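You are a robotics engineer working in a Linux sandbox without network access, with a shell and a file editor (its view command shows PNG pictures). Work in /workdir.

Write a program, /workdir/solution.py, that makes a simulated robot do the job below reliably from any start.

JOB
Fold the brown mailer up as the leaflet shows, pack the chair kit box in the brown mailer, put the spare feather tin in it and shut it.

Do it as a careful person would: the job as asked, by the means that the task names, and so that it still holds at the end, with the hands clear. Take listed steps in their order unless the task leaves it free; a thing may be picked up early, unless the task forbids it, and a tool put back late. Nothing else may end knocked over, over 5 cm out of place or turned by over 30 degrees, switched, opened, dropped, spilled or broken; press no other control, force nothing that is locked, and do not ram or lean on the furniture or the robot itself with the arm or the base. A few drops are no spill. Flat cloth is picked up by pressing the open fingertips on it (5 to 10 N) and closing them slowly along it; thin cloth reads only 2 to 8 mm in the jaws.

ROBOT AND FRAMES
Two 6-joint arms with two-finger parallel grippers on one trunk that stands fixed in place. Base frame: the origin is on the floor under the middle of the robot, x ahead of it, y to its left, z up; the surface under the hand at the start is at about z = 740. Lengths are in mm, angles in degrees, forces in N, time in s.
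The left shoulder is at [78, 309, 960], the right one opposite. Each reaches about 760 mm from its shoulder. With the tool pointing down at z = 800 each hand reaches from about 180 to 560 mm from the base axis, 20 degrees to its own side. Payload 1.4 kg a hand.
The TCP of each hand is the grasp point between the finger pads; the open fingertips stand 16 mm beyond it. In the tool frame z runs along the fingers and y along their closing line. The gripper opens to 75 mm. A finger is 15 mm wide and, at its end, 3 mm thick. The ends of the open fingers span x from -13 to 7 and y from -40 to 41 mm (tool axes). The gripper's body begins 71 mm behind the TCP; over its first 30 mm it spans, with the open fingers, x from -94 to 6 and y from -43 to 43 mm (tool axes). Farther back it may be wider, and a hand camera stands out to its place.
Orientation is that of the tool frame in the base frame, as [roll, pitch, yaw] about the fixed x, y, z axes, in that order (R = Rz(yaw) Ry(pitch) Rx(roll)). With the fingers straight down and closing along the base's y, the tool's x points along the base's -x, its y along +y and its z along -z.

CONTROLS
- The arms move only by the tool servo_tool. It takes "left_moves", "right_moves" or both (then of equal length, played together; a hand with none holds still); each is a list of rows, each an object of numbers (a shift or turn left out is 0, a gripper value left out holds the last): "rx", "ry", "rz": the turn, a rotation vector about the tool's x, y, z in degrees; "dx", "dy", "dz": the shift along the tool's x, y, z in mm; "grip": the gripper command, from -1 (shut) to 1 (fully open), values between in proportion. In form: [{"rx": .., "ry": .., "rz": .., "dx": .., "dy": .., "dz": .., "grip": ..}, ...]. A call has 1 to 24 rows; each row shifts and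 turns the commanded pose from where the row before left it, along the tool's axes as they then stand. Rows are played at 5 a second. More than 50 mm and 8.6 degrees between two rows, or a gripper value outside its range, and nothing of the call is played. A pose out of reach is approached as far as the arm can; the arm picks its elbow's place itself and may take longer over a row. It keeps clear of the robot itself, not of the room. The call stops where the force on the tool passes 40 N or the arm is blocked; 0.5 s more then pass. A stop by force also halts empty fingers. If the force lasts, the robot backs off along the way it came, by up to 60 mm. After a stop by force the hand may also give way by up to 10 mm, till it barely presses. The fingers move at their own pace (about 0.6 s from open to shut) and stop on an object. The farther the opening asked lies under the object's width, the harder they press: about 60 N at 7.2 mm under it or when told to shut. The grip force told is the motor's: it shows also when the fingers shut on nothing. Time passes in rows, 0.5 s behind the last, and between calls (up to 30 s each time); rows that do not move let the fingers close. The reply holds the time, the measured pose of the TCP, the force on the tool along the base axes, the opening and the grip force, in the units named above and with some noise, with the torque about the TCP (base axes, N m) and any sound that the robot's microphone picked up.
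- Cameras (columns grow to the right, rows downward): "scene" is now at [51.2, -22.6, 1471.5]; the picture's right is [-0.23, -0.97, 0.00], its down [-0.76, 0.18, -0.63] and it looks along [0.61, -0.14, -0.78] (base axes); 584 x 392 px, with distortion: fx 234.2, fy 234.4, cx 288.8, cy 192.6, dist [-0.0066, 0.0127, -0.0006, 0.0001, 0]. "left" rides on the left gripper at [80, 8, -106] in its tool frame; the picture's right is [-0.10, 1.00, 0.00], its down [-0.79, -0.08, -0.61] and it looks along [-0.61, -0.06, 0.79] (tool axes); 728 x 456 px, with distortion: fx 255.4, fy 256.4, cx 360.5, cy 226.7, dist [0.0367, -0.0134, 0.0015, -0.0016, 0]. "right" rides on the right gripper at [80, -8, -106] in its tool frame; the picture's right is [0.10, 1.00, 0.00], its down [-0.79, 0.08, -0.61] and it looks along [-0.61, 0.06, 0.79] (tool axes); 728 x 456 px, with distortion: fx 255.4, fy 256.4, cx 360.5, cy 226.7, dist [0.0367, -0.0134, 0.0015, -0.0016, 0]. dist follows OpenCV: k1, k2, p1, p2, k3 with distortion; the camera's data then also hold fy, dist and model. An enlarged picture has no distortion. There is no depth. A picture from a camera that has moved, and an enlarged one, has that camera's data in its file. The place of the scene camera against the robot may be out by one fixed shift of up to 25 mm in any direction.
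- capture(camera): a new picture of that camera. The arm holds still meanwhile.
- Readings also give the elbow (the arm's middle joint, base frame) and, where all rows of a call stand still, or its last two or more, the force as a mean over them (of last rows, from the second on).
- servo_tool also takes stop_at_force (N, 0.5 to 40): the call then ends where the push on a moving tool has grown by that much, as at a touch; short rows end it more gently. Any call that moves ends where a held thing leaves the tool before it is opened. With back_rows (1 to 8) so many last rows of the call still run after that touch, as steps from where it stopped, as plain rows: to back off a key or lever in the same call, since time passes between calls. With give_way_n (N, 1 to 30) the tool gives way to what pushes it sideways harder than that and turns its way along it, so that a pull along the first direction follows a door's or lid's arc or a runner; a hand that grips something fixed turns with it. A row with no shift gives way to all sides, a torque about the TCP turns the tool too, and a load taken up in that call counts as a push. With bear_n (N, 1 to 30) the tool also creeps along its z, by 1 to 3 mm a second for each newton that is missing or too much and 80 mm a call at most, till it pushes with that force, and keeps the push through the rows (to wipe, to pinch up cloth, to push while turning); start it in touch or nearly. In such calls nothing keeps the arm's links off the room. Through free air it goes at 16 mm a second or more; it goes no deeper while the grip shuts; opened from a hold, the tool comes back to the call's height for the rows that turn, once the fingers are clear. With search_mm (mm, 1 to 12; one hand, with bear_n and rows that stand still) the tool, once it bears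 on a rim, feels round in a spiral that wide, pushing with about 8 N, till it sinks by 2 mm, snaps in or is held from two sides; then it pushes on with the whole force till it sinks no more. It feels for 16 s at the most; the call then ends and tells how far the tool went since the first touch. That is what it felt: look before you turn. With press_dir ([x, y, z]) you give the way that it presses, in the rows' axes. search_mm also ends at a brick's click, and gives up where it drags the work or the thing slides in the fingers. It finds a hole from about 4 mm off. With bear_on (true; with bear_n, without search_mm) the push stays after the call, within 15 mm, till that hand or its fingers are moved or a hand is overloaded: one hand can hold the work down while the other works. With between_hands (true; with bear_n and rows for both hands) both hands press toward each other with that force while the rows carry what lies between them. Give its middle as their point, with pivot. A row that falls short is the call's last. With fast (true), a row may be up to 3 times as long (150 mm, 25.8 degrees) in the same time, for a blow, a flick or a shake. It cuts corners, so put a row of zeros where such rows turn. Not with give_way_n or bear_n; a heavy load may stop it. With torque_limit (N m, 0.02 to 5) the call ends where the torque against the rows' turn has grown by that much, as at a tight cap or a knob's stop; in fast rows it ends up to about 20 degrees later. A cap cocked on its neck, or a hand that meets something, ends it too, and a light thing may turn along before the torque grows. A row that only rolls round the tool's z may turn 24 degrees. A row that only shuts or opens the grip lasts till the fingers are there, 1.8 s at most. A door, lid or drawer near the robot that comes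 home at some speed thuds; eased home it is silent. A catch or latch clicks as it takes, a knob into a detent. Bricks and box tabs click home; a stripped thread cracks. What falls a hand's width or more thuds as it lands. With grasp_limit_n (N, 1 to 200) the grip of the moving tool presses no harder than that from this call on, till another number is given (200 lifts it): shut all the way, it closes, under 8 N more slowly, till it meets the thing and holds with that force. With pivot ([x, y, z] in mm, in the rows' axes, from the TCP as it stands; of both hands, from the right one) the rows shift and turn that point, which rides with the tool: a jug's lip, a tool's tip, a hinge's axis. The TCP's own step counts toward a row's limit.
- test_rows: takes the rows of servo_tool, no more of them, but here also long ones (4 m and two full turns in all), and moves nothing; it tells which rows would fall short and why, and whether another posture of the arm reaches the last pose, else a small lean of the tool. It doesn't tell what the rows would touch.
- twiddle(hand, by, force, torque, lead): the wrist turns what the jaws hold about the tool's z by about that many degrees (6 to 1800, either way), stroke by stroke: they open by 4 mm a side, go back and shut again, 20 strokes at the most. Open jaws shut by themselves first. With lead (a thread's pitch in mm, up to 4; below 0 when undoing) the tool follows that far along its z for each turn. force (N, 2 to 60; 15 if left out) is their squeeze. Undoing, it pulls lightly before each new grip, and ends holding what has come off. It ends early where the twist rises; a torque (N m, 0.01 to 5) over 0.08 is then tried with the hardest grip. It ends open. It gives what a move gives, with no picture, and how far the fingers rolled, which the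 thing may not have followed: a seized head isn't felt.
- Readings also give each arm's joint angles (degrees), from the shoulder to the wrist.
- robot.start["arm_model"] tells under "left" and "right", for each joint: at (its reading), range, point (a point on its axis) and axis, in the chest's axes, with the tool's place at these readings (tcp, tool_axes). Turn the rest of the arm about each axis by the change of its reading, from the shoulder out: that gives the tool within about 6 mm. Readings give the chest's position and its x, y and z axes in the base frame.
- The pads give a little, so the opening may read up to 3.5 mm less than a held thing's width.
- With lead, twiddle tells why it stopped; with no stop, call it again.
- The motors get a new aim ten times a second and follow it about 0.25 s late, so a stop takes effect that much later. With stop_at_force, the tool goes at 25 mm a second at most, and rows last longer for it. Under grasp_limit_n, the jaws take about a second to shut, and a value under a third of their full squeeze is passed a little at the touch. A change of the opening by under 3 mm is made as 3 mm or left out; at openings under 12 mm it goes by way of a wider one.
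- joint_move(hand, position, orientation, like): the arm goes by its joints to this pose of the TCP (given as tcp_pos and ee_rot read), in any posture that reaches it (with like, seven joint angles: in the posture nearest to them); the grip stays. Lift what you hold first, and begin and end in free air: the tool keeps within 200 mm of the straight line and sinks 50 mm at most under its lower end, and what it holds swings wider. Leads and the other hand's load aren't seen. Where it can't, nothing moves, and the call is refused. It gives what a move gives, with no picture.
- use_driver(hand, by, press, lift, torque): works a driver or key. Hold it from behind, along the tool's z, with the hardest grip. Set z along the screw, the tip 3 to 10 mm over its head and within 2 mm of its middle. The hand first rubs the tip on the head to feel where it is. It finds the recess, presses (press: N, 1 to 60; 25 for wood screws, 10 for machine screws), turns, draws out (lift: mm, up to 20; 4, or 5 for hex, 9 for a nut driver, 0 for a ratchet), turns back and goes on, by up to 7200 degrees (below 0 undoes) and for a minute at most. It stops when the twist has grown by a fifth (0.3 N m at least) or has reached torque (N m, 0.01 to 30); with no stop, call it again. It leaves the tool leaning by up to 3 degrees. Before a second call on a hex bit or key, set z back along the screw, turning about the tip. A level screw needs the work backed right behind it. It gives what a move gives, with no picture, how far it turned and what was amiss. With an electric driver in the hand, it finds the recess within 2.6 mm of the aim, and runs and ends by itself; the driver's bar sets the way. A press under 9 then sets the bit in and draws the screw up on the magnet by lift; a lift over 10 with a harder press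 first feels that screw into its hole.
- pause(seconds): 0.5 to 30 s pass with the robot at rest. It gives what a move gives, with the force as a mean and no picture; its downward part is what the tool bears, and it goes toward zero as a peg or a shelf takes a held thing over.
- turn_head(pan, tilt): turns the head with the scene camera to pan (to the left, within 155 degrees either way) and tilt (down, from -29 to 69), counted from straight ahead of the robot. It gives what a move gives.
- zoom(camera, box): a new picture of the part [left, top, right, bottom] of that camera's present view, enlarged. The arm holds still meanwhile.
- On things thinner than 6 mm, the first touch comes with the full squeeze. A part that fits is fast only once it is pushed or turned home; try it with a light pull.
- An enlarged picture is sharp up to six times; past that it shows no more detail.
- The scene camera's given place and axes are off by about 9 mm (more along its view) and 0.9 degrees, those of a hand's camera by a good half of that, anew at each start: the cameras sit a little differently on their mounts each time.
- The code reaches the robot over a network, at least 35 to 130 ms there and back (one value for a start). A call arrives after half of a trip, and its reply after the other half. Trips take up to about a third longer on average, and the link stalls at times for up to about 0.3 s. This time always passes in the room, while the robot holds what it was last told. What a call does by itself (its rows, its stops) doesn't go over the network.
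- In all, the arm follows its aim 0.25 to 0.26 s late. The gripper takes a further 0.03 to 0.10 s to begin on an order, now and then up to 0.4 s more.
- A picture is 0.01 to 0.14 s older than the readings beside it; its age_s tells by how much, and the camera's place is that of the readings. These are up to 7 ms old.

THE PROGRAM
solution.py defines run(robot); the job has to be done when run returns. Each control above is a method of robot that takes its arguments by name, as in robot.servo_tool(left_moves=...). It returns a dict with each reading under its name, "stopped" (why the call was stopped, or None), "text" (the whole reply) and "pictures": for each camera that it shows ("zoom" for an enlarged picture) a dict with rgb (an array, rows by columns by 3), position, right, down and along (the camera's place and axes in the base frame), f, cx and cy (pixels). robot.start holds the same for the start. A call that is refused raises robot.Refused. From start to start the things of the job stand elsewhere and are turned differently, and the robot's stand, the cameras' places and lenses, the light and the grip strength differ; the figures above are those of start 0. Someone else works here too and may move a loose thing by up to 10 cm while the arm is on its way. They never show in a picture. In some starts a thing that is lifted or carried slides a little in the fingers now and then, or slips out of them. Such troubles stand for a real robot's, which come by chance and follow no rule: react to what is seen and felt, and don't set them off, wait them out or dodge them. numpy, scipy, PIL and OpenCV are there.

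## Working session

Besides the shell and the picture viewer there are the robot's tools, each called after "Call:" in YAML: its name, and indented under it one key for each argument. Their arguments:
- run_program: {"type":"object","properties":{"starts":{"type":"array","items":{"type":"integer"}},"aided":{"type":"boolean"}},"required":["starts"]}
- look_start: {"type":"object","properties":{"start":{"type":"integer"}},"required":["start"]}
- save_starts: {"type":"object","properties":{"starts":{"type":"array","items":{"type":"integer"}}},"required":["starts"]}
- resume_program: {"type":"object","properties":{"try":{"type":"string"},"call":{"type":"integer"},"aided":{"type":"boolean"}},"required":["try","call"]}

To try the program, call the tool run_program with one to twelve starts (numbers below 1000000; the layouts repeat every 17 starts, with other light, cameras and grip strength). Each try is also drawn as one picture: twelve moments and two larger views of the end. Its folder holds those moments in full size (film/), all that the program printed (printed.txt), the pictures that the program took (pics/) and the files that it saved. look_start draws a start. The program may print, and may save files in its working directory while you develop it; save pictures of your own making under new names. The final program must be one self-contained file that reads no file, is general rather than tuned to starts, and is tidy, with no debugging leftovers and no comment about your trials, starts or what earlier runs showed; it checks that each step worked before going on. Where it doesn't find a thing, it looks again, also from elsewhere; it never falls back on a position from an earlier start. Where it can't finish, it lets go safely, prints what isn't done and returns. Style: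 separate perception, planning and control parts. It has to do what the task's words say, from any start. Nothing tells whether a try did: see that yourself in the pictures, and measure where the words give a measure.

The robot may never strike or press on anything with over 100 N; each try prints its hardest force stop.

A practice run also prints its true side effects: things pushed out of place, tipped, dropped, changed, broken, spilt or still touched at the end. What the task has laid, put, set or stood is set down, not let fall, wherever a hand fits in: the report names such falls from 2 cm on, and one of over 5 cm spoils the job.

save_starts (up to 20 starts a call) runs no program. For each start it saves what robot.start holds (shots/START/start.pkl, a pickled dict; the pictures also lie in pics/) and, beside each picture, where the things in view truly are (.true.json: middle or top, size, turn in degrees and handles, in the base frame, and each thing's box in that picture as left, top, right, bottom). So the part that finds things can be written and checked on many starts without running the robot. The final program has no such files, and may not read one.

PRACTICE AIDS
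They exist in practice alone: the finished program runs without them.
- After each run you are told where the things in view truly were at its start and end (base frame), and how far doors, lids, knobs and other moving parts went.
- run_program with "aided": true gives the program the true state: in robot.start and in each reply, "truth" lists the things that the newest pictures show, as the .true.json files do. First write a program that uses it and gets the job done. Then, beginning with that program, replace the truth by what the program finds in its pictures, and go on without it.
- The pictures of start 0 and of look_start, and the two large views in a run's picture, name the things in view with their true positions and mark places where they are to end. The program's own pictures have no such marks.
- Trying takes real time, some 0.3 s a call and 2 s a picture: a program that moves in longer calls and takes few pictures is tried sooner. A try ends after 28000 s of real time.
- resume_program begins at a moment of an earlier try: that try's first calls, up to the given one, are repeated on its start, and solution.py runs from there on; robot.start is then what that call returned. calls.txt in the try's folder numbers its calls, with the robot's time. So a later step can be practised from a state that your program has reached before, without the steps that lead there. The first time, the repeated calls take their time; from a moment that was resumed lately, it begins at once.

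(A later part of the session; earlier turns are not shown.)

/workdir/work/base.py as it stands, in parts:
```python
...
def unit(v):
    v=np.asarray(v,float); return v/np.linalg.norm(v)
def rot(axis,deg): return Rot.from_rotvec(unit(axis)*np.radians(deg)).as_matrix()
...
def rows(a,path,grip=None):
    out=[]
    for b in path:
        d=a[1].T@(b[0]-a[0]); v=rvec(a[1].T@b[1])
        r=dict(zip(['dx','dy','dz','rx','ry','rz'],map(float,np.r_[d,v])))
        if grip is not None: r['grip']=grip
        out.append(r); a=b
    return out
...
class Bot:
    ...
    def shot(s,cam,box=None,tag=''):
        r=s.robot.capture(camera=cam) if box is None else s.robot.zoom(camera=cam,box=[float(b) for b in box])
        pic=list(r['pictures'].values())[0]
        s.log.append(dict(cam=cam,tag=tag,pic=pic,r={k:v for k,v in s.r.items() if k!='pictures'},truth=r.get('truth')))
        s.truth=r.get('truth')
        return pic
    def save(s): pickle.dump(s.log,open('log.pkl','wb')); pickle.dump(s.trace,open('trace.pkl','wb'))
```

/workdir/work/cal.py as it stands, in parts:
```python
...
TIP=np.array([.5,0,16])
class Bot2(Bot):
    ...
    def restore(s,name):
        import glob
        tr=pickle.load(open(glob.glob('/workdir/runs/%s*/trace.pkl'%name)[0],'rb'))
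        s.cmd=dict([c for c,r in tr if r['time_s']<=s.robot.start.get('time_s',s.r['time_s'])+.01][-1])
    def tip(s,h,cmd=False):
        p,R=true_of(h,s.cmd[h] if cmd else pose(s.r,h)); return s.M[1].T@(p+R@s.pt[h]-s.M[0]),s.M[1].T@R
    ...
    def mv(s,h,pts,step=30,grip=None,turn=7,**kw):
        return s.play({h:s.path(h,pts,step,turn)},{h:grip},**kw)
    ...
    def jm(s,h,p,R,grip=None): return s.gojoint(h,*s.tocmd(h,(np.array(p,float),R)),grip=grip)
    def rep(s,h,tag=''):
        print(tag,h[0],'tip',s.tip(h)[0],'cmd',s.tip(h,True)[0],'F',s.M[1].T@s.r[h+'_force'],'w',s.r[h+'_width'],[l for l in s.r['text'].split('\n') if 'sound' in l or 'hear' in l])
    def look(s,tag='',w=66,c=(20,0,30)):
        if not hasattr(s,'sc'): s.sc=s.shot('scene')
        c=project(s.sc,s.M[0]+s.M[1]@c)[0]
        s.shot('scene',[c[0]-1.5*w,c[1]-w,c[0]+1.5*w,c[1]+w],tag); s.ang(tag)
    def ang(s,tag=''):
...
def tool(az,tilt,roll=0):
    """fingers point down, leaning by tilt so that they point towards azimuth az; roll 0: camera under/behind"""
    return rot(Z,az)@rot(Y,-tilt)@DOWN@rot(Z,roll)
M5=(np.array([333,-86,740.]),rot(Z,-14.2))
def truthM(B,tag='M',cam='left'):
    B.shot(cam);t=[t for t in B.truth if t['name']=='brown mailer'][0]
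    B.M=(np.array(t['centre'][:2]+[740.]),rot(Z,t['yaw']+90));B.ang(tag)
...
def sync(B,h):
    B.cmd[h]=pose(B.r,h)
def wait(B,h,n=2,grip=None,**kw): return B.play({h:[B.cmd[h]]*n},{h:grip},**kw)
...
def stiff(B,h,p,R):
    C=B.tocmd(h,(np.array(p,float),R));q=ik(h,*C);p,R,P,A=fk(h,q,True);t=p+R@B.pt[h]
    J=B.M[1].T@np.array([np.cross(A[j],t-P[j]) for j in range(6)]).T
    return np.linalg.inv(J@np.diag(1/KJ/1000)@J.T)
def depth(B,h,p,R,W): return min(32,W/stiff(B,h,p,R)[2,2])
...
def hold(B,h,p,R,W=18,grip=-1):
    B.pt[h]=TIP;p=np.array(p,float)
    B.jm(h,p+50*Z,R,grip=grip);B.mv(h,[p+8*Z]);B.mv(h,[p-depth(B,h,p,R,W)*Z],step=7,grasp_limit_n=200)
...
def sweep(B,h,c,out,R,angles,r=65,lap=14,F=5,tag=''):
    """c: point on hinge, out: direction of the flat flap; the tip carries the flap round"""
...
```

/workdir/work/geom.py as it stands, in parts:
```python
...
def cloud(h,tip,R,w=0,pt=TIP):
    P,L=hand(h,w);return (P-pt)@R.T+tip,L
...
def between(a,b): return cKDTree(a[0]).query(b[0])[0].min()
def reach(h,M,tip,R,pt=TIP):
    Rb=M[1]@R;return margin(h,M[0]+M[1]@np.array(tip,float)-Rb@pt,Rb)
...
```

Call:
run_program:
  starts: [5]
  aided: true

```text
start 5: the program ran to its end; ended at 23 s after 25 calls; force stops 0; side effects: none; picture: runs/040_start5/film.png
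truly, at the start (base frame, mm): brown mailer middle [333.0, -86.0, 741.0], turned -104.0 degrees; chair kit box middle [415.0, 236.0, 751.0], turned 153.0 degrees; brown mailer inside top [337.0, -87.0, 743.0], turned -104.0 degrees; spare feather tin middle [224.0, 109.0, 749.0], turned 68.0 degrees; brown mailer front wall middle [252.0, -66.0, 741.0], turned to 0.0 degrees (shut 90.0, open 0.0); brown mailer back wall middle [415.0, -107.0, 741.0], turned to -0.0 degrees (shut 90.0, open 0.0); brown mailer left inner wall middle [384.0, 114.0, 741.0], turned to -0.0 degrees (shut 90.0, open 0.0); brown mailer right outer wall middle [300.0, -218.0, 741.0], turned to -0.0 degrees (shut 90.0, open 0.0); brown mailer right front ear middle [223.0, -185.0, 741.0], turned to -0.0 degrees (shut 90.0, open 0.0); brown mailer right back ear middle [383.0, -225.0, 741.0], turned to 0.0 degrees (shut 90.0, open 0.0); brown mailer left wall top middle [375.0, 81.0, 741.0], turned to -0.0 degrees (shut 90.0, open 0.0); brown mailer right wall top middle [291.0, -253.0, 741.0], turned to -0.0 degrees (shut 90.0, open 0.0); brown mailer left outer wall middle [366.0, 46.0, 741.0], turned to -0.0 degrees (shut 90.0, open 0.0); brown mailer left front ear middle [283.0, 53.0, 741.0], turned to -0.0 degrees (shut 90.0, open 0.0); brown mailer left back ear middle [443.0, 13.0, 741.0], turned to 0.0 degrees (shut 90.0, open 0.0); brown mailer lid middle [495.0, -127.0, 741.0], turned to -0.0 degrees (shut 90.0, open 0.0)
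truly, at the end (base frame, mm): brown mailer middle [379.0, -129.0, 742.0], turned -94.0 degrees; chair kit box middle [415.0, 236.0, 751.0], turned 153.0 degrees; brown mailer inside top [383.0, -129.0, 743.0], turned -94.0 degrees; spare feather tin middle [224.0, 109.0, 749.0], turned 68.0 degrees; brown mailer right inner wall middle [364.0, -335.0, 742.0], turned to 0.1 degrees (shut 90.0, open 0.0); brown mailer right wall top middle [367.0, -300.0, 742.0], turned to -0.1 degrees (shut 90.0, open 0.0); brown mailer right front ear middle [288.0, -245.0, 742.0], turned to 0.1 degrees (shut 90.0, open 0.0); brown mailer right outer wall middle [369.0, -265.0, 742.0], turned to -0.0 degrees (shut 90.0, open 0.0); brown mailer right back ear middle [453.0, -257.0, 742.0], turned to 0.1 degrees (shut 90.0, open 0.0); brown mailer front wall middle [296.0, -123.0, 742.0], turned to 0.1 degrees (shut 90.0, open 0.0); brown mailer right lid wing middle [536.0, -257.0, 742.0], turned to 0.1 degrees (shut 90.0, open 0.0); brown mailer back wall middle [463.0, -135.0, 742.0], turned to -0.1 degrees (shut 90.0, open 0.0); brown mailer left inner wall middle [394.0, 77.0, 742.0], turned to 0.0 degrees (shut 90.0, open 0.0); brown mailer left wall top middle [392.0, 42.0, 742.0], turned to -0.0 degrees (shut 90.0, open 0.0); brown mailer left outer wall middle [389.0, 7.0, 742.0], turned to -0.0 degrees (shut 90.0, open 0.0); brown mailer left front ear middle [306.0, -1.0, 742.0], turned to 0.0 degrees (shut 90.0, open 0.0)
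truly, parts that move: brown mailer front wall turns from 90 (shut) to 0 (open) degrees: 0 at the start, 0 to 0.1 on the way, 0.1 at the end; brown mailer back wall turns from 90 (shut) to 0 (open) degrees: -0 at the start, -0.1 to -0 on the way, -0.1 at the end; brown mailer left inner wall turns from 90 (shut) to 0 (open) degrees: -0 at the start, -0 to -0 on the way, 0 at the end; brown mailer right outer wall turns from 90 (shut) to 0 (open) degrees: -0 at the start, -0 to 0.2 on the way, -0 at the end; brown mailer right front ear turns from 90 (shut) to 0 (open) degrees: -0 at the start, -0 to 0.1 on the way, 0.1 at the end; brown mailer right back ear turns from 90 (shut) to 0 (open) degrees: 0 at the start, 0 to 0.1 on the way, 0.1 at the end; brown mailer left wall top turns from 90 (shut) to 0 (open) degrees: -0 at the start, -0 to -0 on the way, -0 at the end; brown mailer right wall top turns from 90 (shut) to 0 (open) degrees: -0 at the start, -0.1 to -0 on the way, -0.1 at the end
M M[333.0, -86.0, 741.0] -104.0 t0
 r tip [1.6 1.1 2.6] cmd [-0.   0.  -4.6] F [-0.3 -0.9  4.5] w 74.9 []
 r tip [ 47.1 -18.3   3. ] cmd [ 60.  -20.   -4.6] F [-2.3 -0.   2. ] w 74.9 []
5 M[354.0, -103.0, 741.0] -102.0 t0
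 r tip [ 44.5 -18.6  21.1] cmd [ 47.1 -18.3  23. ] F [ 0.5  0.6 -1.4] w 74.9 []
M M[354.0, -103.0, 741.0] -102.0 t0
 r tip [1.6 2.3 1.6] cmd [ -0.    0.  -16.3] F [ 0.5  0.6 11.2] w 74.9 []
 r tip [ 21.3 -30.1   5.9] cmd [ 30.  -60.  -16.3] F [-1.5  5.7 12.7] w 74.5 []
12 M[363.0, -128.0, 741.0] -101.0 t0
 r tip [ 17.2 -31.9  23.8] cmd [ 21.3 -30.1  25.9] F [-0.8  0.1 -2.8] w 74.9 []
M M[363.0, -131.0, 742.0] -101.0 t0
 r tip [ -64.6 -195.3    0.2] cmd [ -66. -195.   -3.] F [-1.8 -0.6  5.5] w 0.0 []
 r tip [ -63.1 -195.7    0.7] cmd [ -40. -195.   -3.] F [-4.1  0.   4.4] w 0.0 []
-40 M[363.0, -131.0, 742.0] -101.0 t0
 r tip [ -60.5 -196.3    1.1] cmd [ -20. -195.   -3.] F [-5.8 -0.6  4.5] w 0.0 []
-20 M[363.0, -131.0, 742.0] -101.0 t0
 r tip [ -15.1 -194.5    0.8] cmd [  -0. -195.   -3.] F [-2.7 -0.3  3.9] w 0.0 []
0 M[379.0, -129.0, 742.0] -94.0 t0
M M[379.0, -129.0, 742.0] -94.0 t0
```

```bash
cd /workdir
cat >> work/cal.py <<'EOF'
def crack(B,h,E,d,R0,passes,W=26,F=10,clear=4,opening=75,dip=1.5,ff=0):
    E=np.array(E,float);d=unit(d);ax=np.cross(Z,d);sg=np.sign(R0[:,1]@d)
    def pivot(w): B.pt[h]=np.array([.5,sg*(w/2+1),16]);return E+d*(opening/2-clear+w/2+1)+3*Z
    def press(A,R):
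        K=stiff(B,h,A,R);o=-depth(B,h,A,R,W)*Z
        if ff:
            f=K@o;f-=d*np.clip(f@d-np.clip(f@d,-ff,ff),-99,99);o=np.linalg.solve(K,f);o*=min(1,36/np.linalg.norm(o))
        return (A+o,R)
    A=pivot(opening);R=rot(ax,-dip)@R0
    B.jm(h,A+30*Z,R,grip=opening/37.5-1);B.mv(h,[A+8*Z])
    for a in passes:
        A=pivot(opening);B.mv(h,[press(A,R)],step=7)
        wait(B,h,5,-1,grasp_limit_n=F);w=B.r[h+'_width'];A=pivot(w)
        B.mv(h,[press(A,rot(ax,b)@R0) for b in np.linspace(0,a,int(a/8)+1)[1:]],step=8,turn=4)
        B.shot(h);B.ang('%d w%.1f>%.1f g%.1f'%(a,w,B.r[h+'_width'],B.r[h+'_gripper_force']))
        wait(B,h,1,1);B.mv(h,[(pivot(opening)+4*Z,R)],step=12)
    B.mv(h,[(A+70*Z,R0)],grasp_limit_n=200);B.shot(h);B.ang('rel')
EOF
cat > work/e1.py <<'EOF'
def run(robot):
    B=Bot2(robot,M5);B.restore('040');h='right';truthM(B,cam=h)
    crack(B,h,[-116.4,-35,0],X,tool(90,0,0),[20,40]);truthM(B,cam=h)
    R=tool(90,20,0);B.pt[h]=TIP;v=-45;c=[-51.5,v,1.5]
    B.mv(h,[([-120,v,70],R)],grip=-1)
    hold(B,'left',[25,70,3],tool(-90,25,0));B.rep('left')
    B.mv(h,[[-120,v,40],[-119,v,12]])
    for A in ([22,30,40,50],[60,70,80,90],[100,110,120,130],[140,150,160,170],[180,190,200]):
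        sweep(B,h,c,-X,R,A);B.rep(h);B.shot(h);B.ang(A[-1])
    B.look('down')
    B.mv(h,[[-5,v,30],[-20,v,60],[-50,v,90]],step=15);B.shot(h);B.ang('rel')
    wait(B,h,20);B.look('later')
    B.save()
EOF
cat work/base.py work/cal.py work/e1.py > solution.py
```

```text
(no output)
```

Call:
resume_program:
  try: "040_start5"
  call: 25
  aided: true

```text
start 5: the program ran to its end; ended at 82 s after 39 calls; force stops 0; side effects: mailer is still touched; picture: runs/041_start5/film.png
truly, at the start (base frame, mm): brown mailer middle [333.0, -86.0, 741.0], turned -104.0 degrees; chair kit box middle [415.0, 236.0, 751.0], turned 153.0 degrees; brown mailer inside top [337.0, -87.0, 743.0], turned -104.0 degrees; spare feather tin middle [224.0, 109.0, 749.0], turned 68.0 degrees; brown mailer front wall middle [252.0, -66.0, 741.0], turned to 0.0 degrees (shut 90.0, open 0.0); brown mailer back wall middle [415.0, -107.0, 741.0], turned to -0.0 degrees (shut 90.0, open 0.0); brown mailer left inner wall middle [384.0, 114.0, 741.0], turned to -0.0 degrees (shut 90.0, open 0.0); brown mailer right outer wall middle [300.0, -218.0, 741.0], turned to -0.0 degrees (shut 90.0, open 0.0); brown mailer right front ear middle [223.0, -185.0, 741.0], turned to -0.0 degrees (shut 90.0, open 0.0); brown mailer right back ear middle [383.0, -225.0, 741.0], turned to 0.0 degrees (shut 90.0, open 0.0); brown mailer left wall top middle [375.0, 81.0, 741.0], turned to -0.0 degrees (shut 90.0, open 0.0); brown mailer right wall top middle [291.0, -253.0, 741.0], turned to -0.0 degrees (shut 90.0, open 0.0); brown mailer left outer wall middle [366.0, 46.0, 741.0], turned to -0.0 degrees (shut 90.0, open 0.0); brown mailer left front ear middle [283.0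, 53.0, 741.0], turned to -0.0 degrees (shut 90.0, open 0.0); brown mailer left back ear middle [443.0, 13.0, 741.0], turned to 0.0 degrees (shut 90.0, open 0.0); brown mailer lid middle [495.0, -127.0, 741.0], turned to -0.0 degrees (shut 90.0, open 0.0)
truly, at the end (base frame, mm): brown mailer middle [384.0, -134.0, 741.0], turned -92.0 degrees; chair kit box middle [415.0, 236.0, 751.0], turned 153.0 degrees; brown mailer inside top [388.0, -135.0, 743.0], turned -92.0 degrees; spare feather tin middle [224.0, 109.0, 749.0], turned 68.0 degrees; brown mailer left outer wall middle [388.0, 2.0, 742.0], turned to 0.4 degrees (shut 90.0, open 0.0); brown mailer left back ear middle [471.0, -15.0, 742.0], turned to 0.2 degrees (shut 90.0, open 0.0); brown mailer back wall middle [468.0, -137.0, 742.0], turned to 0.0 degrees (shut 90.0, open 0.0); brown mailer left wall top middle [390.0, 37.0, 742.0], turned to -0.0 degrees (shut 90.0, open 0.0); brown mailer front wall middle [302.0, -132.0, 751.0], turned to 16.5 degrees (shut 90.0, open 0.0); brown mailer left front ear middle [307.0, -9.0, 750.0], turned to 0.0 degrees (shut 90.0, open 0.0); brown mailer right front ear middle [299.0, -254.0, 750.0], turned to 0.1 degrees (shut 90.0, open 0.0); brown mailer left inner wall middle [391.0, 72.0, 742.0], turned to 0.0 degrees (shut 90.0, open 0.0); brown mailer left lid wing middle [554.0, -24.0, 742.0], turned to 0.0 degrees (shut 90.0, open 0.0); brown mailer right outer wall middle [379.0, -270.0, 742.0], turned to 0.5 degrees (shut 90.0, open 0.0); brown mailer lid middle [550.0, -140.0, 742.0], turned to -0.0 degrees (shut 90.0, open 0.0); brown mailer right wall top middle [378.0, -306.0, 742.0], turned to -0.1 degrees (shut 90.0, open 0.0)
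truly, parts that move: brown mailer front wall turns from 90 (shut) to 0 (open) degrees: 0 at the start, 0 to 23.1 on the way, 16.5 at the end; brown mailer back wall turns from 90 (shut) to 0 (open) degrees: -0 at the start, -0.1 to 0.1 on the way, 0 at the end; brown mailer left inner wall turns from 90 (shut) to 0 (open) degrees: -0 at the start, -0 to -0 on the way, 0 at the end; brown mailer right outer wall turns from 90 (shut) to 0 (open) degrees: -0 at the start, -0 to 0.5 on the way, 0.5 at the end; brown mailer right front ear turns from 90 (shut) to 0 (open) degrees: -0 at the start, -0 to 0.2 on the way, 0.1 at the end; brown mailer right back ear turns from 90 (shut) to 0 (open) degrees: 0 at the start, 0 to 0.2 on the way, 0.2 at the end; brown mailer left wall top turns from 90 (shut) to 0 (open) degrees: -0 at the start, -0 to -0 on the way, -0 at the end; brown mailer right wall top turns from 90 (shut) to 0 (open) degrees: -0 at the start, -0.1 to -0 on the way, -0.1 at the end
M M[379.0, -129.0, 742.0] -94.0 t0
20 w65.5>64.4 g7.5 M[378.0, -129.0, 741.0] -94.0 t0 fw=23
40 w67.7>47.9 g0.1 M[375.0, -129.0, 742.0] -94.0 t0 fw=13
rel M[374.0, -129.0, 742.0] -95.0 t0 fw=13
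M M[374.0, -129.0, 742.0] -95.0 t0 fw=13
 l tip [24.6 67.9  2.8] cmd [ 25.  70. -29.] F [-8.5  9.3 14.1] w 0.0 []
 r tip [-68.2 -34.7  45.7] cmd [-65.6 -33.8  47.8] F [ 0.6 -0.6 -4.1] w 0.0 []
50 M[383.0, -135.0, 741.0] -92.0 t0 fw=17
 r tip [-26.4 -37.2  61.9] cmd [-24.8 -37.6  62.6] F [-2.3 -0.1 -0.2] w 0.0 []
90 M[383.0, -135.0, 741.0] -92.0 t0 fw=17
 r tip [ -6.1 -44.5  43.2] cmd [ -4.4 -44.   43.2] F [-3.4 -0.2  0.7] w 0.0 []
130 M[383.0, -135.0, 741.0] -92.0 t0 fw=17
 r tip [ -2.9 -45.4  15.1] cmd [ -7.4 -50.1   4.7] F [-0.6 -5.   7.7] w 0.0 []
170 M[384.0, -134.0, 741.0] -92.0 t0 low=0 fw=16
 r tip [ -4.9 -45.8   2.1] cmd [-25.2 -54.  -25. ] F [-4.7 -4.7 23.6] w 0.0 []
200 M[384.0, -134.0, 741.0] -92.0 t0 fw=16 row=0
down M[384.0, -134.0, 741.0] -92.0 t0 fw=16 row=0
rel M[384.0, -134.0, 741.0] -92.0 t0 fw=16 row=0
later M[384.0, -134.0, 741.0] -92.0 t0 fw=16 row=0
```

```bash
cd /workdir; python3 - <<'EOF'
s=open('work/cal.py').read()
s=s[:s.index('def crack')]
s+='''def crack(B,h,E,d,R0,passes,L=65,W=26,F=10,clear=4,dip=1.5,ff=0,turn=3):
    E=np.array(E,float);d=unit(d);ax=np.cross(Z,d);sg=np.sign(R0[:,1]@d);opening=min(75,L+clear+1);g=opening/37.5-1
    def pivot(w): B.pt[h]=np.array([.5,sg*(w/2+1),16]);return E+d*(w+1-(clear if w==opening else 0))+3*Z
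    def press(A,R):
        K=stiff(B,h,A,R);o=-depth(B,h,A,R,W)*Z
        if ff:
            f=K@o;f-=d*(f@d-np.clip(f@d,-ff,ff));o=np.linalg.solve(K,f);o*=min(1,36/np.linalg.norm(o))
        return (A+o,R)
    A=pivot(opening);R=rot(ax,-dip)@R0
    B.jm(h,A+30*Z,R,grip=g);B.mv(h,[A+8*Z])
    for a in passes:
        A=pivot(opening);B.mv(h,[press(A,R)],step=7)
        wait(B,h,4,(L-4.5)/37.5-1,grasp_limit_n=28);w0=B.r[h+'_width']
        wait(B,h,2,-1,grasp_limit_n=F);w=B.r[h+'_width'];A=pivot(w)
        B.mv(h,[press(A,rot(ax,b)@R0) for b in np.linspace(0,a,int(a/8)+1)[1:]],step=8,turn=turn)
        B.shot(h);B.ang('%d w%.1f>%.1f>%.1f g%.1f'%(a,w0,w,B.r[h+'_width'],B.r[h+'_gripper_force']))
        wait(B,h,2,g);B.mv(h,[(pivot(opening)+5*Z,R)],step=12)
    B.mv(h,[(A+70*Z,R0)],grasp_limit_n=200);B.shot(h);B.ang('rel')
def bear(B,h,p,R,W=20,F=(0,0,0),grip=-1):
    B.pt[h]=TIP;p=np.array(p,float)
    B.jm(h,p+50*Z,R,grip=grip);B.mv(h,[p+8*Z]);B.mv(h,[p-6*Z],step=7,grasp_limit_n=200)
    d=unit(np.linalg.solve(stiff(B,h,p,R),np.array(F,float)-W*Z))
    wait(B,h,1,bear_n=W,bear_on=True,press_dir=(R.T@d).tolist());print('d',d*10)
'''
open('work/cal.py','w').write(s)
EOF
cat > work/e1.py <<'EOF'
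def run(robot):
    B=Bot2(robot,M5);B.restore('040');h='right';truthM(B,cam=h)
    crack(B,h,[-116.4,-35,0],X,tool(90,0,0),[22,42]);truthM(B,cam=h)
    R=rot(Y,-10)@tool(90,20,0);B.pt[h]=TIP;v=-45;c=[-51.5,v,1.5]
    B.mv(h,[([-116,v,70],R)],grip=-1)
    bear(B,'left',[25,70,3],tool(-90,25,0),F=(-2,-3,0));B.rep('left');print(B.r['time_s'])
    B.mv(h,[[-117,v,40],[-116,v,12]]);B.rep('left');B.shot(h);B.ang()
    for A in ([22,26,32,40,50],[60,70,80,90],[100,110,120,130],[140,150,160,170],[180,190,200]):
        sweep(B,h,c,-X,R,A,lap=16);B.rep(h);B.shot(h);B.ang(A[-1])
    B.look('down');B.rep('left')
    B.mv(h,[[-5,v,30],[-20,v,60],[-50,v,90]],step=15);B.shot(h);B.ang('rel')
    wait(B,h,20);B.look('later')
    B.save()
EOF
cat work/base.py work/cal.py work/e1.py > solution.py
```

```text
(no output)
```

Call:
resume_program:
  try: "040_start5"
  call: 25
  aided: true

```text
start 5: the program ran to its end; ended at 87 s after 43 calls; force stops 0; side effects: mailer is still touched; picture: runs/042_start5/film.png
truly, at the start (base frame, mm): brown mailer middle [333.0, -86.0, 741.0], turned -104.0 degrees; chair kit box middle [415.0, 236.0, 751.0], turned 153.0 degrees; brown mailer inside top [337.0, -87.0, 743.0], turned -104.0 degrees; spare feather tin middle [224.0, 109.0, 749.0], turned 68.0 degrees; brown mailer front wall middle [252.0, -66.0, 741.0], turned to 0.0 degrees (shut 90.0, open 0.0); brown mailer back wall middle [415.0, -107.0, 741.0], turned to -0.0 degrees (shut 90.0, open 0.0); brown mailer left inner wall middle [384.0, 114.0, 741.0], turned to -0.0 degrees (shut 90.0, open 0.0); brown mailer right outer wall middle [300.0, -218.0, 741.0], turned to -0.0 degrees (shut 90.0, open 0.0); brown mailer right front ear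 middle [223.0, -185.0, 741.0], turned to -0.0 degrees (shut 90.0, open 0.0); brown mailer right back ear middle [383.0, -225.0, 741.0], turned to 0.0 degrees (shut 90.0, open 0.0); brown mailer left wall top middle [375.0, 81.0, 741.0], turned to -0.0 degrees (shut 90.0, open 0.0); brown mailer right wall top middle [291.0, -253.0, 741.0], turned to -0.0 degrees (shut 90.0, open 0.0); brown mailer left outer wall middle [366.0, 46.0, 741.0], turned to -0.0 degrees (shut 90.0, open 0.0); brown mailer left front ear middle [283.0, 53.0, 741.0], turned to -0.0 degrees (shut 90.0, open 0.0); brown mailer left back ear middle [443.0, 13.0, 741.0], turned to 0.0 degrees (shut 90.0, open 0.0); brown mailer lid middle [495.0, -127.0, 741.0], turned to -0.0 degrees (shut 90.0, open 0.0)
truly, at the end (base frame, mm): brown mailer middle [399.0, -137.0, 741.0], turned -84.0 degrees; chair kit box middle [415.0, 236.0, 751.0], turned 153.0 degrees; brown mailer inside top [403.0, -137.0, 743.0], turned -84.0 degrees; spare feather tin middle [224.0, 109.0, 749.0], turned 68.0 degrees; brown mailer left outer wall middle [386.0, -2.0, 742.0], turned to 0.3 degrees (shut 90.0, open 0.0); brown mailer left back ear middle [469.0, -7.0, 742.0], turned to 0.1 degrees (shut 90.0, open 0.0); brown mailer front wall middle [318.0, -145.0, 753.0], turned to 20.4 degrees (shut 90.0, open 0.0); brown mailer left wall top middle [382.0, 34.0, 742.0], turned to -0.0 degrees (shut 90.0, open 0.0); brown mailer back wall middle [483.0, -129.0, 741.0], turned to 0.0 degrees (shut 90.0, open 0.0); brown mailer left front ear middle [307.0, -23.0, 752.0], turned to 0.0 degrees (shut 90.0, open 0.0); brown mailer right front ear middle [331.0, -267.0, 753.0], turned to 0.7 degrees (shut 90.0, open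 0.0); brown mailer left inner wall middle [379.0, 68.0, 742.0], turned to -0.0 degrees (shut 90.0, open 0.0); brown mailer left lid wing middle [553.0, -6.0, 742.0], turned to 0.0 degrees (shut 90.0, open 0.0); brown mailer lid middle [565.0, -121.0, 742.0], turned to -0.0 degrees (shut 90.0, open 0.0); brown mailer right outer wall middle [413.0, -273.0, 742.0], turned to 0.1 degrees (shut 90.0, open 0.0); brown mailer right wall top middle [416.0, -308.0, 742.0], turned to -0.1 degrees (shut 90.0, open 0.0)
truly, parts that move: brown mailer front wall turns from 90 (shut) to 0 (open) degrees: 0 at the start, 0 to 49 on the way, 20.4 at the end; brown mailer back wall turns from 90 (shut) to 0 (open) degrees: -0 at the start, -0.1 to 1 on the way, 0 at the end; brown mailer left inner wall turns from 90 (shut) to 0 (open) degrees: -0 at the start, -0 to -0 on the way, -0 at the end; brown mailer right outer wall turns from 90 (shut) to 0 (open) degrees: -0 at the start, -0 to 0.9 on the way, 0.1 at the end; brown mailer right front ear turns from 90 (shut) to 0 (open) degrees: -0 at the start, -0 to 0.8 on the way, 0.7 at the end; brown mailer right back ear turns from 90 (shut) to 0 (open) degrees: 0 at the start, 0 to 0.2 on the way, 0.2 at the end; brown mailer left wall top turns from 90 (shut) to 0 (open) degrees: -0 at the start, -0 to -0 on the way, -0 at the end; brown mailer right wall top turns from 90 (shut) to 0 (open) degrees: -0 at the start, -0.1 to -0 on the way, -0.1 at the end
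M M[379.0, -129.0, 742.0] -94.0 t0
22 w61.9>61.9>61.6 g8.0 M[379.0, -129.0, 741.0] -94.0 t0 fw=24
42 w63.0>63.0>61.6 g8.6 M[378.0, -129.0, 741.0] -94.0 t0 fw=49 rfe=1 row=1
rel M[378.0, -129.0, 742.0] -94.0 t0 fw=18 rfe=1 row=1
M M[378.0, -129.0, 742.0] -94.0 t0 fw=18 rfe=1 row=1
  >> left_still pressing with: 20
d [-5.4  3.1 -7.8]
 l tip [26.3 68.   5.3] cmd [25. 70. -3.] F [ 4.2 -2.   4.4] w 0.0 []
67.0
  >> left_still pressing with: 20
 l tip [25.9 68.3  3.9] cmd [25. 70. -3.] F [1.6 0.1 9.6] w 0.0 []
 M[378.0, -129.0, 741.0] -94.0 t0 fw=18 rfe=1 row=1
  >> left_still pressing with: 20
 r tip [-92.7 -54.1  33.5] cmd [-66.8 -33.3  49.1] F [-4.4 -2.1 -2.2] w 0.0 []
50 M[386.0, -133.0, 742.0] -91.0 t1 fw=35 rfe=1 bw=1
  >> left_still pressing with: 20
 r tip [-26.7 -36.8  63.1] cmd [-26.5 -37.6  63.8] F [-2.2 -1.5  0.1] w 0.0 []
90 M[399.0, -137.0, 741.0] -84.0 t0 fw=20 rfe=1
  >> left_still pressing with: 20
 r tip [-10.7 -45.7  41.3] cmd [ -8.9 -44.7  42.9] F [-2.3 -0.4  1.6] w 0.0 []
130 M[399.0, -137.0, 741.0] -84.0 t0 fw=20 rfe=1
  >> left_still pressing with: 20
 r tip [-13.7 -50.8   5.3] cmd [-13.1 -51.4   3.3] F [-5.2 -1.5  4.3] w 0.0 []
170 M[399.0, -137.0, 741.0] -84.0 t0 fw=20 rfe=1
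  >> left_still pressing with: 20
 r tip [-15.3 -49.5   1.3] cmd [-30.  -55.4 -26.8] F [-5.5 -3.3 30.6] w 0.0 []
200 M[399.0, -137.0, 741.0] -84.0 t0 fw=20 rfe=1
down M[399.0, -137.0, 741.0] -84.0 t0 fw=20 rfe=1
 l tip [33.3 65.5  4.3] cmd [25. 70. -3.] F [0.3 1.1 5.2] w 0.0 []
  >> left_still pressing with: 20
rel M[399.0, -137.0, 741.0] -84.0 t0 fw=20 rfe=1
  >> left_still pressing with: 20
later M[399.0, -137.0, 741.0] -84.0 t0 fw=20 rfe=1
```

```bash
cd /workdir; grep -n "" runs/042_start5/calls.txt | sed -n '24,52p' | tr '\n' ';'; sed -i 's/wait(B,h,1,bear_n=W/wait(B,h,n,bear_n=W/; s/def bear(B,h,p,R,W=20,F=(0,0,0),grip=-1)/def bear(B,h,p,R,W=20,F=(0,0,0),grip=-1,n=15)/' work/cal.py
```

```text
24:24 22.6 s servo_tool;25:25 22.7 s capture;26:26 22.8 s capture;27:27 26.1 s servo_tool;28:28 26.9 s servo_tool;29:29 28.5 s servo_tool;30:30 30.3 s servo_tool;31:31 36.1 s servo_tool;32:32 38.6 s servo_tool;33:33 38.7 s capture;34:34 39.7 s servo_tool;35:35 41.1 s servo_tool;36:36 42.8 s servo_tool;37:37 44.9 s servo_tool;38:38 50.7 s servo_tool;39:39 54.6 s servo_tool;40:40 54.7 s capture;41:41 55.7 s servo_tool;42:42 57.7 s servo_tool;43:43 59.0 s servo_tool;44:44 59.0 s capture;45:45 59.2 s capture;46:46 60.7 s servo_tool;47:47 63.9 s servo_tool;48:48 64.9 s servo_tool;49:49 66.2 s servo_tool;50:50 67.0 s servo_tool;51:51 68.2 s servo_tool;52:52 68.3 s capture;
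```

```bash
cd /workdir; cat > work/e1.py <<'EOF'
def run(robot):
    B=Bot2(robot,M5);B.restore('042');h='right';truthM(B,cam=h)
    R=rot(Y,-10)@tool(90,20,0);B.pt[h]=TIP;v=-45;c=[-51.5,v,1.5]
    B.mv(h,[([-116,v,70],R)],grip=-1)
    L='left';RL=tool(-90,15,0);p=np.array([25,70,3.])
    B.pt[L]=TIP;B.jm(L,p+50*Z,RL,grip=-1);B.mv(L,[p+8*Z])
    o=np.linalg.solve(stiff(B,L,p,RL),[0,0,-1.]);print('per N',o*10)
    for W in (4,8,12,16,20,24):
        k=W/24
        B.mv(L,[p+o*W*[.75,.75,1]],step=7);wait(B,L,2);B.rep(L,W)
    B.shot(h);B.ang()
    B.mv(L,[p+o*4],step=10);sync(B,L);B.mv(L,[p+20*Z]);B.rep(L,'free')
    bear(B,L,p,RL,n=20);B.rep(L,'bear');print(B.r['text'][-300:])
    wait(B,h,5);B.rep(L,'on')
    B.shot(h);B.ang()
    B.save()
EOF
cat work/base.py work/cal.py work/e1.py > solution.py
```

```text
(no output)
```

Call:
resume_program:
  try: "042_start5"
  call: 44
  aided: true

```text
start 5: the program ran to its end; ended at 91 s after 25 calls; force stops 0; side effects: mailer is still touched; picture: runs/043_start5/film.png
truly, at the start (base frame, mm): brown mailer middle [333.0, -86.0, 741.0], turned -104.0 degrees; chair kit box middle [415.0, 236.0, 751.0], turned 153.0 degrees; brown mailer inside top [337.0, -87.0, 743.0], turned -104.0 degrees; spare feather tin middle [224.0, 109.0, 749.0], turned 68.0 degrees; brown mailer front wall middle [252.0, -66.0, 741.0], turned to 0.0 degrees (shut 90.0, open 0.0); brown mailer back wall middle [415.0, -107.0, 741.0], turned to -0.0 degrees (shut 90.0, open 0.0); brown mailer left inner wall middle [384.0, 114.0, 741.0], turned to -0.0 degrees (shut 90.0, open 0.0); brown mailer right outer wall middle [300.0, -218.0, 741.0], turned to -0.0 degrees (shut 90.0, open 0.0); brown mailer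 right front ear middle [223.0, -185.0, 741.0], turned to -0.0 degrees (shut 90.0, open 0.0); brown mailer right back ear middle [383.0, -225.0, 741.0], turned to 0.0 degrees (shut 90.0, open 0.0); brown mailer left wall top middle [375.0, 81.0, 741.0], turned to -0.0 degrees (shut 90.0, open 0.0); brown mailer right wall top middle [291.0, -253.0, 741.0], turned to -0.0 degrees (shut 90.0, open 0.0); brown mailer left outer wall middle [366.0, 46.0, 741.0], turned to -0.0 degrees (shut 90.0, open 0.0); brown mailer left front ear middle [283.0, 53.0, 741.0], turned to -0.0 degrees (shut 90.0, open 0.0); brown mailer left back ear middle [443.0, 13.0, 741.0], turned to 0.0 degrees (shut 90.0, open 0.0); brown mailer lid middle [495.0, -127.0, 741.0], turned to -0.0 degrees (shut 90.0, open 0.0)
truly, at the end (base frame, mm): brown mailer middle [378.0, -130.0, 741.0], turned -94.0 degrees; chair kit box middle [415.0, 236.0, 751.0], turned 153.0 degrees; brown mailer inside top [382.0, -130.0, 743.0], turned -94.0 degrees; spare feather tin middle [224.0, 109.0, 749.0], turned 68.0 degrees; brown mailer left outer wall middle [389.0, 6.0, 742.0], turned to 0.4 degrees (shut 90.0, open 0.0); brown mailer left back ear middle [470.0, -14.0, 742.0], turned to 0.1 degrees (shut 90.0, open 0.0); brown mailer left wall top middle [392.0, 41.0, 742.0], turned to -0.1 degrees (shut 90.0, open 0.0); brown mailer front wall middle [297.0, -124.0, 752.0], turned to 18.4 degrees (shut 90.0, open 0.0); brown mailer back wall middle [462.0, -137.0, 741.0], turned to 0.0 degrees (shut 90.0, open 0.0); brown mailer left front ear middle [307.0, -2.0, 751.0], turned to 0.0 degrees (shut 90.0, open 0.0); brown mailer right front ear middle [288.0, -246.0, 752.0], turned to 0.7 degrees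 (shut 90.0, open 0.0); brown mailer left inner wall middle [394.0, 76.0, 742.0], turned to -0.0 degrees (shut 90.0, open 0.0); brown mailer left lid wing middle [553.0, -27.0, 742.0], turned to 0.0 degrees (shut 90.0, open 0.0); brown mailer right outer wall middle [368.0, -266.0, 742.0], turned to 0.3 degrees (shut 90.0, open 0.0); brown mailer lid middle [544.0, -143.0, 742.0], turned to -0.0 degrees (shut 90.0, open 0.0); brown mailer right wall top middle [365.0, -301.0, 742.0], turned to -0.1 degrees (shut 90.0, open 0.0)
truly, parts that move: brown mailer front wall turns from 90 (shut) to 0 (open) degrees: 0 at the start, 0 to 49 on the way, 18.4 at the end; brown mailer back wall turns from 90 (shut) to 0 (open) degrees: -0 at the start, -0.1 to -0 on the way, 0 at the end; brown mailer left inner wall turns from 90 (shut) to 0 (open) degrees: -0 at the start, -0 to -0 on the way, -0 at the end; brown mailer right outer wall turns from 90 (shut) to 0 (open) degrees: -0 at the start, -0 to 0.9 on the way, 0.3 at the end; brown mailer right front ear turns from 90 (shut) to 0 (open) degrees: -0 at the start, -0 to 0.8 on the way, 0.7 at the end; brown mailer right back ear turns from 90 (shut) to 0 (open) degrees: 0 at the start, 0 to 0.2 on the way, 0.2 at the end; brown mailer left wall top turns from 90 (shut) to 0 (open) degrees: -0 at the start, -0.1 to -0 on the way, -0.1 at the end; brown mailer right wall top turns from 90 (shut) to 0 (open) degrees: -0 at the start, -0.1 to -0 on the way, -0.1 at the end
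M M[378.0, -129.0, 742.0] -94.0 t0 fw=18 rfe=1 row=1
per N [-22.1  20.7 -43.2]
4 l tip [23.5 70.8  3.3] cmd [ 18.4  76.2 -14.3] F [ 1.4 -0.6  5.9] w 0.0 []
8 l tip [22.8 71.   2.5] cmd [ 11.8  82.4 -31.6] F [-0.8  0.2 11. ] w 0.0 []
12 l tip [22.8 71.1  1.3] cmd [  5.1  88.6 -48.8] F [ 0.8  0.2 17.9] w 0.0 []
16 l tip [22.6 71.4  0.2] cmd [ -1.5  94.8 -66.1] F [-3.7  2.8 23.2] w 0.0 []
20 l tip [22.1 71.4 -1.4] cmd [ -8.1 101.  -83.4] F [-5.   5.  30.7] w 0.0 []
  >> stops so far: 1
  >> stopped in row 3 (left hand): the arm was blocked (hand on something outside); the commanded pose is now the measured one
STOP stopped in row 3 (left hand): the arm was blocked (hand on something outside); the commanded pose is now the measured one
  >> stops so far: 1
24 l tip [22.5 71.1  4.7] cmd [19.1 74.1  4.5] F [-0.5  0.8  2.9] w 0.0 []
 M[378.0, -130.0, 742.0] -94.0 t0 fw=18 rfe=1
  >> stops so far: 1
  >> stops so far: 1
free l tip [24.1 72.   4.7] cmd [25. 70. 23.] F [-2.4  1.8  3.5] w 0.0 []
  >> stops so far: 1
  >> stops so far: 1
  >> stops so far: 1
  >> left_still pressing with: 20
  >> stops so far: 1
d [-4.2  3.9 -8.2]
bear l tip [19.9 75.1 -0. ] cmd [25. 70. -3.] F [-2.1  3.3 24.4] w 0.0 []
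8.2, -11.4, 0.0, 152.8, 14.8, 82.0, -48.2]
right_elbow: [35.0, -319.9, 1218.9]
left joints allow a turn about the tool's z of: [70.0, -170.0]
chest position: [-0.4, -0.0, 960.0]
chest axes: [[1.0, 0.0, 0.0004], [0.0, 1.0, -0.0001], [-0.0004, 0.0001, 1.0]]
head pan, tilt: [-3.2, 68.5]
stops so far: 1
  >> left_still pressing with: 20
  >> stops so far: 1
on l tip [20.  75.  -0.1] cmd [25. 70. -3.] F [-2.9  3.3 24.7] w 0.0 []
 M[378.0, -130.0, 741.0] -94.0 t0 fw=18 rfe=1
```

```bash
cd /workdir
python3 - <<'EOF'
s=open('work/cal.py').read()
s+='''def hold(B,h,p,R,W=18,F=(0,0,0),grip=-1):
    B.pt[h]=TIP;p=np.array(p,float)
    B.jm(h,p+50*Z,R,grip=grip);B.mv(h,[p+8*Z])
    o=np.linalg.solve(stiff(B,h,p,R),np.array(F,float)-W*Z)*[.85,.85,1];o*=min(1,80/np.linalg.norm(o))
    B.mv(h,[p-4*Z,p+o],step=9,grasp_limit_n=200);B.held=p
def unhold(B,h,up=60):
    t=B.tip(h)[0];B.mv(h,[t-3*Z,t+5*Z],step=12);B.mv(h,[t+up*Z])
'''
open('work/cal.py','w').write(s)
EOF
cat > work/e1.py <<'EOF'
def run(robot):
    B=Bot2(robot,M5);B.restore('042');h='right';truthM(B,cam=h)
    R=rot(Y,-10)@tool(90,20,0);B.pt[h]=TIP;v=-45;c=[-51.5,v,1.5]
    B.mv(h,[([-118,v,70],R)],grip=-1)
    hold(B,'left',[25,60,3],tool(-90,25,0),F=(-1.5,0,0));B.rep('left')
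    B.mv(h,[[-119,v,40],[-118,v,8]])
    for A in ([19,22,26,32,40,50],[60,70,80,90],[100,110,120,130],[140,150,160,170],[180,190,200]):
        sweep(B,h,c,-X,R,A,lap=16);B.rep(h);B.shot(h);B.ang(A[-1])
    B.look('down');B.rep('left')
    B.mv(h,[[-5,v,30],[-20,v,60],[-50,v,90]],step=15);B.shot(h);B.ang('rel')
    wait(B,h,20);B.look('later')
    B.save()
EOF
cat work/base.py work/cal.py work/e1.py > solution.py
```

```text
(no output)
```

Call:
resume_program:
  try: "042_start5"
  call: 44
  aided: true

```text
start 5: the program ran to its end; ended at 88 s after 22 calls; force stops 0; side effects: mailer is still touched; picture: runs/044_start5/film.png
truly, at the start (base frame, mm): brown mailer middle [333.0, -86.0, 741.0], turned -104.0 degrees; chair kit box middle [415.0, 236.0, 751.0], turned 153.0 degrees; brown mailer inside top [337.0, -87.0, 743.0], turned -104.0 degrees; spare feather tin middle [224.0, 109.0, 749.0], turned 68.0 degrees; brown mailer front wall middle [252.0, -66.0, 741.0], turned to 0.0 degrees (shut 90.0, open 0.0); brown mailer back wall middle [415.0, -107.0, 741.0], turned to -0.0 degrees (shut 90.0, open 0.0); brown mailer left inner wall middle [384.0, 114.0, 741.0], turned to -0.0 degrees (shut 90.0, open 0.0); brown mailer right outer wall middle [300.0, -218.0, 741.0], turned to -0.0 degrees (shut 90.0, open 0.0); brown mailer right front ear middle [223.0, -185.0, 741.0], turned to -0.0 degrees (shut 90.0, open 0.0); brown mailer right back ear middle [383.0, -225.0, 741.0], turned to 0.0 degrees (shut 90.0, open 0.0); brown mailer left wall top middle [375.0, 81.0, 741.0], turned to -0.0 degrees (shut 90.0, open 0.0); brown mailer right wall top middle [291.0, -253.0, 741.0], turned to -0.0 degrees (shut 90.0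, open 0.0); brown mailer left outer wall middle [366.0, 46.0, 741.0], turned to -0.0 degrees (shut 90.0, open 0.0); brown mailer left front ear middle [283.0, 53.0, 741.0], turned to -0.0 degrees (shut 90.0, open 0.0); brown mailer left back ear middle [443.0, 13.0, 741.0], turned to 0.0 degrees (shut 90.0, open 0.0); brown mailer lid middle [495.0, -127.0, 741.0], turned to -0.0 degrees (shut 90.0, open 0.0)
truly, at the end (base frame, mm): brown mailer middle [392.0, -137.0, 741.0], turned -87.0 degrees; chair kit box middle [415.0, 236.0, 751.0], turned 153.0 degrees; brown mailer inside top [396.0, -137.0, 743.0], turned -87.0 degrees; spare feather tin middle [224.0, 109.0, 749.0], turned 68.0 degrees; brown mailer left outer wall middle [386.0, -1.0, 742.0], turned to 0.0 degrees (shut 90.0, open 0.0); brown mailer left back ear middle [469.0, -11.0, 742.0], turned to 0.1 degrees (shut 90.0, open 0.0); brown mailer back wall middle [476.0, -133.0, 742.0], turned to 0.1 degrees (shut 90.0, open 0.0); brown mailer front wall middle [310.0, -141.0, 753.0], turned to 20.5 degrees (shut 90.0, open 0.0); brown mailer left wall top middle [384.0, 35.0, 742.0], turned to -0.0 degrees (shut 90.0, open 0.0); brown mailer left front ear middle [306.0, -18.0, 752.0], turned to 0.0 degrees (shut 90.0, open 0.0); brown mailer right front ear middle [317.0, -263.0, 753.0], turned to 0.7 degrees (shut 90.0, open 0.0); brown mailer left inner wall middle [383.0, 70.0, 742.0], turned to -0.0 degrees (shut 90.0, open 0.0); brown mailer left lid wing middle [553.0, -14.0, 742.0], turned to 0.0 degrees (shut 90.0, open 0.0); brown mailer lid middle [558.0, -130.0, 742.0], turned to -0.0 degrees (shut 90.0, open 0.0); brown mailer right outer wall middle [398.0, -273.0, 742.0], turned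 to 0.1 degrees (shut 90.0, open 0.0); brown mailer right wall top middle [399.0, -309.0, 742.0], turned to -0.0 degrees (shut 90.0, open 0.0)
truly, parts that move: brown mailer front wall turns from 90 (shut) to 0 (open) degrees: 0 at the start, 0 to 37 on the way, 20.5 at the end; brown mailer back wall turns from 90 (shut) to 0 (open) degrees: -0 at the start, -0 to 0.1 on the way, 0.1 at the end; brown mailer left inner wall turns from 90 (shut) to 0 (open) degrees: -0 at the start, -0 to -0 on the way, -0 at the end; brown mailer right outer wall turns from 90 (shut) to 0 (open) degrees: -0 at the start, -0 to 0.7 on the way, 0.1 at the end; brown mailer right front ear turns from 90 (shut) to 0 (open) degrees: -0 at the start, -0 to 0.8 on the way, 0.7 at the end; brown mailer right back ear turns from 90 (shut) to 0 (open) degrees: 0 at the start, 0 to 0.2 on the way, 0.2 at the end; brown mailer left wall top turns from 90 (shut) to 0 (open) degrees: -0 at the start, -0 to -0 on the way, -0 at the end; brown mailer right wall top turns from 90 (shut) to 0 (open) degrees: -0 at the start, -0.1 to -0 on the way, -0 at the end
M M[378.0, -129.0, 742.0] -94.0 t0 fw=18 rfe=1 row=1
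 l tip [24.3 59.1  1.8] cmd [ -9.7  89.1 -62.9] F [-2.6  4.  23.3] w 0.0 []
 r tip [-93.  -52.5  34.2] cmd [-66.8 -33.3  49.1] F [-2.7 -0.9 -3.6] w 0.0 []
50 M[385.0, -133.0, 741.0] -91.0 t0 fw=37 rfe=1
 r tip [-26.5 -37.5  62.9] cmd [-26.5 -37.6  63.8] F [-4.5 -1.9  0.4] w 0.0 []
90 M[392.0, -137.0, 741.0] -87.0 t0 fw=20 rfe=1
 r tip [-10.2 -45.6  41.3] cmd [ -8.9 -44.7  42.9] F [-2.5 -0.2  1.1] w 0.0 []
130 M[392.0, -137.0, 741.0] -87.0 t0 fw=20 rfe=1
 r tip [-13.1 -50.2   5.2] cmd [-13.1 -51.4   3.3] F [-3.4 -1.   3.1] w 0.0 []
170 M[392.0, -137.0, 741.0] -87.0 t0 fw=20 rfe=1
 r tip [-15.1 -48.8   1. ] cmd [-30.  -55.4 -26.8] F [-5.5 -4.2 31.3] w 0.0 []
200 M[392.0, -137.0, 741.0] -87.0 t0 fw=20 rfe=1
down M[392.0, -137.0, 741.0] -87.0 t0 fw=20 rfe=1
 l tip [30.7 55.1  1.8] cmd [ -9.7  89.1 -62.9] F [-2.3  4.2 18.9] w 0.0 []
rel M[392.0, -137.0, 741.0] -87.0 t0 fw=20 rfe=1
later M[392.0, -137.0, 741.0] -87.0 t0 fw=20 rfe=1
```

```bash
cd /workdir; cat work/base.py work/cal.py > work/lib.py; cd work; cat > t.py <<'EOF'
from geom import *
M=(np.array([378,-129,740.]),rot(Z,-4))
for hl,ht in [(15,20),(20,25),(12,30)]:
  RL=rot(Y,hl)@tool(-90,ht);pl=np.array([33,12,3.])
  o=[]
  for a,lean in [(90,15),(120,25),(150,30),(178,30)]:
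    e=np.array([-np.cos(np.radians(a)),0,np.sin(np.radians(a))]);p=np.array([-51.5,-25,4.5])+49*e
    R=rot(Y,-lean)@tool(90,22)
    o.append(between(cloud('left',pl,RL),cloud('right',p,R)))
  print(hl,ht,np.array(o),reach('left',M,pl,RL),reach('left',(np.array([375,-215,740.]),np.eye(3)),pl,RL),reach('right',M,p,R))
EOF
python3 t.py
```

```text
15 20 [52.3 42.  29.7 26.7] -99 -99 24.079336619375084
20 25 [64.  54.2 43.3 38.1] -99 -99 24.079336619375084
12 30 [50.3 41.  29.7 25.3] 32.16588146424965 -99 24.079336619375084
```

```bash
cd /workdir; cat > work/e1.py <<'EOF'
def run(robot):
    B=Bot2(robot,M5);B.restore('042');h='right';truthM(B,cam=h)
    R=rot(Y,-8)@tool(90,22,0);B.pt[h]=TIP;v=-25;c=[-51.5,v,1.5]
    B.mv(h,[([-118,v,70],R)],grip=-1)
    hold(B,'left',[30,10,3],rot(Y,8)@tool(-90,32,0),F=(-1.5,0,0));B.rep('left')
    B.mv(h,[[-119,v,40],[-118,v,8]])
    for lean,A in ((8,[19,22,26,32,40,50]),(15,[60,70,80,90]),(25,[100,110,120,130]),(30,[140,150,160,170]),(30,[180,190,200])):
        sweep(B,h,c,-X,rot(Y,-lean)@tool(90,22,0),A,lap=16);B.rep(h);B.shot(h);B.ang(A[-1])
    B.look('down');B.rep('left')
    B.mv(h,[[-5,v,30],[-30,v,60],[-60,v,90]],step=15);B.shot(h);B.ang('rel')
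    wait(B,h,20);B.look('later')
    B.save()
EOF
cat work/base.py work/cal.py work/e1.py > solution.py
```

```text
(no output)
```

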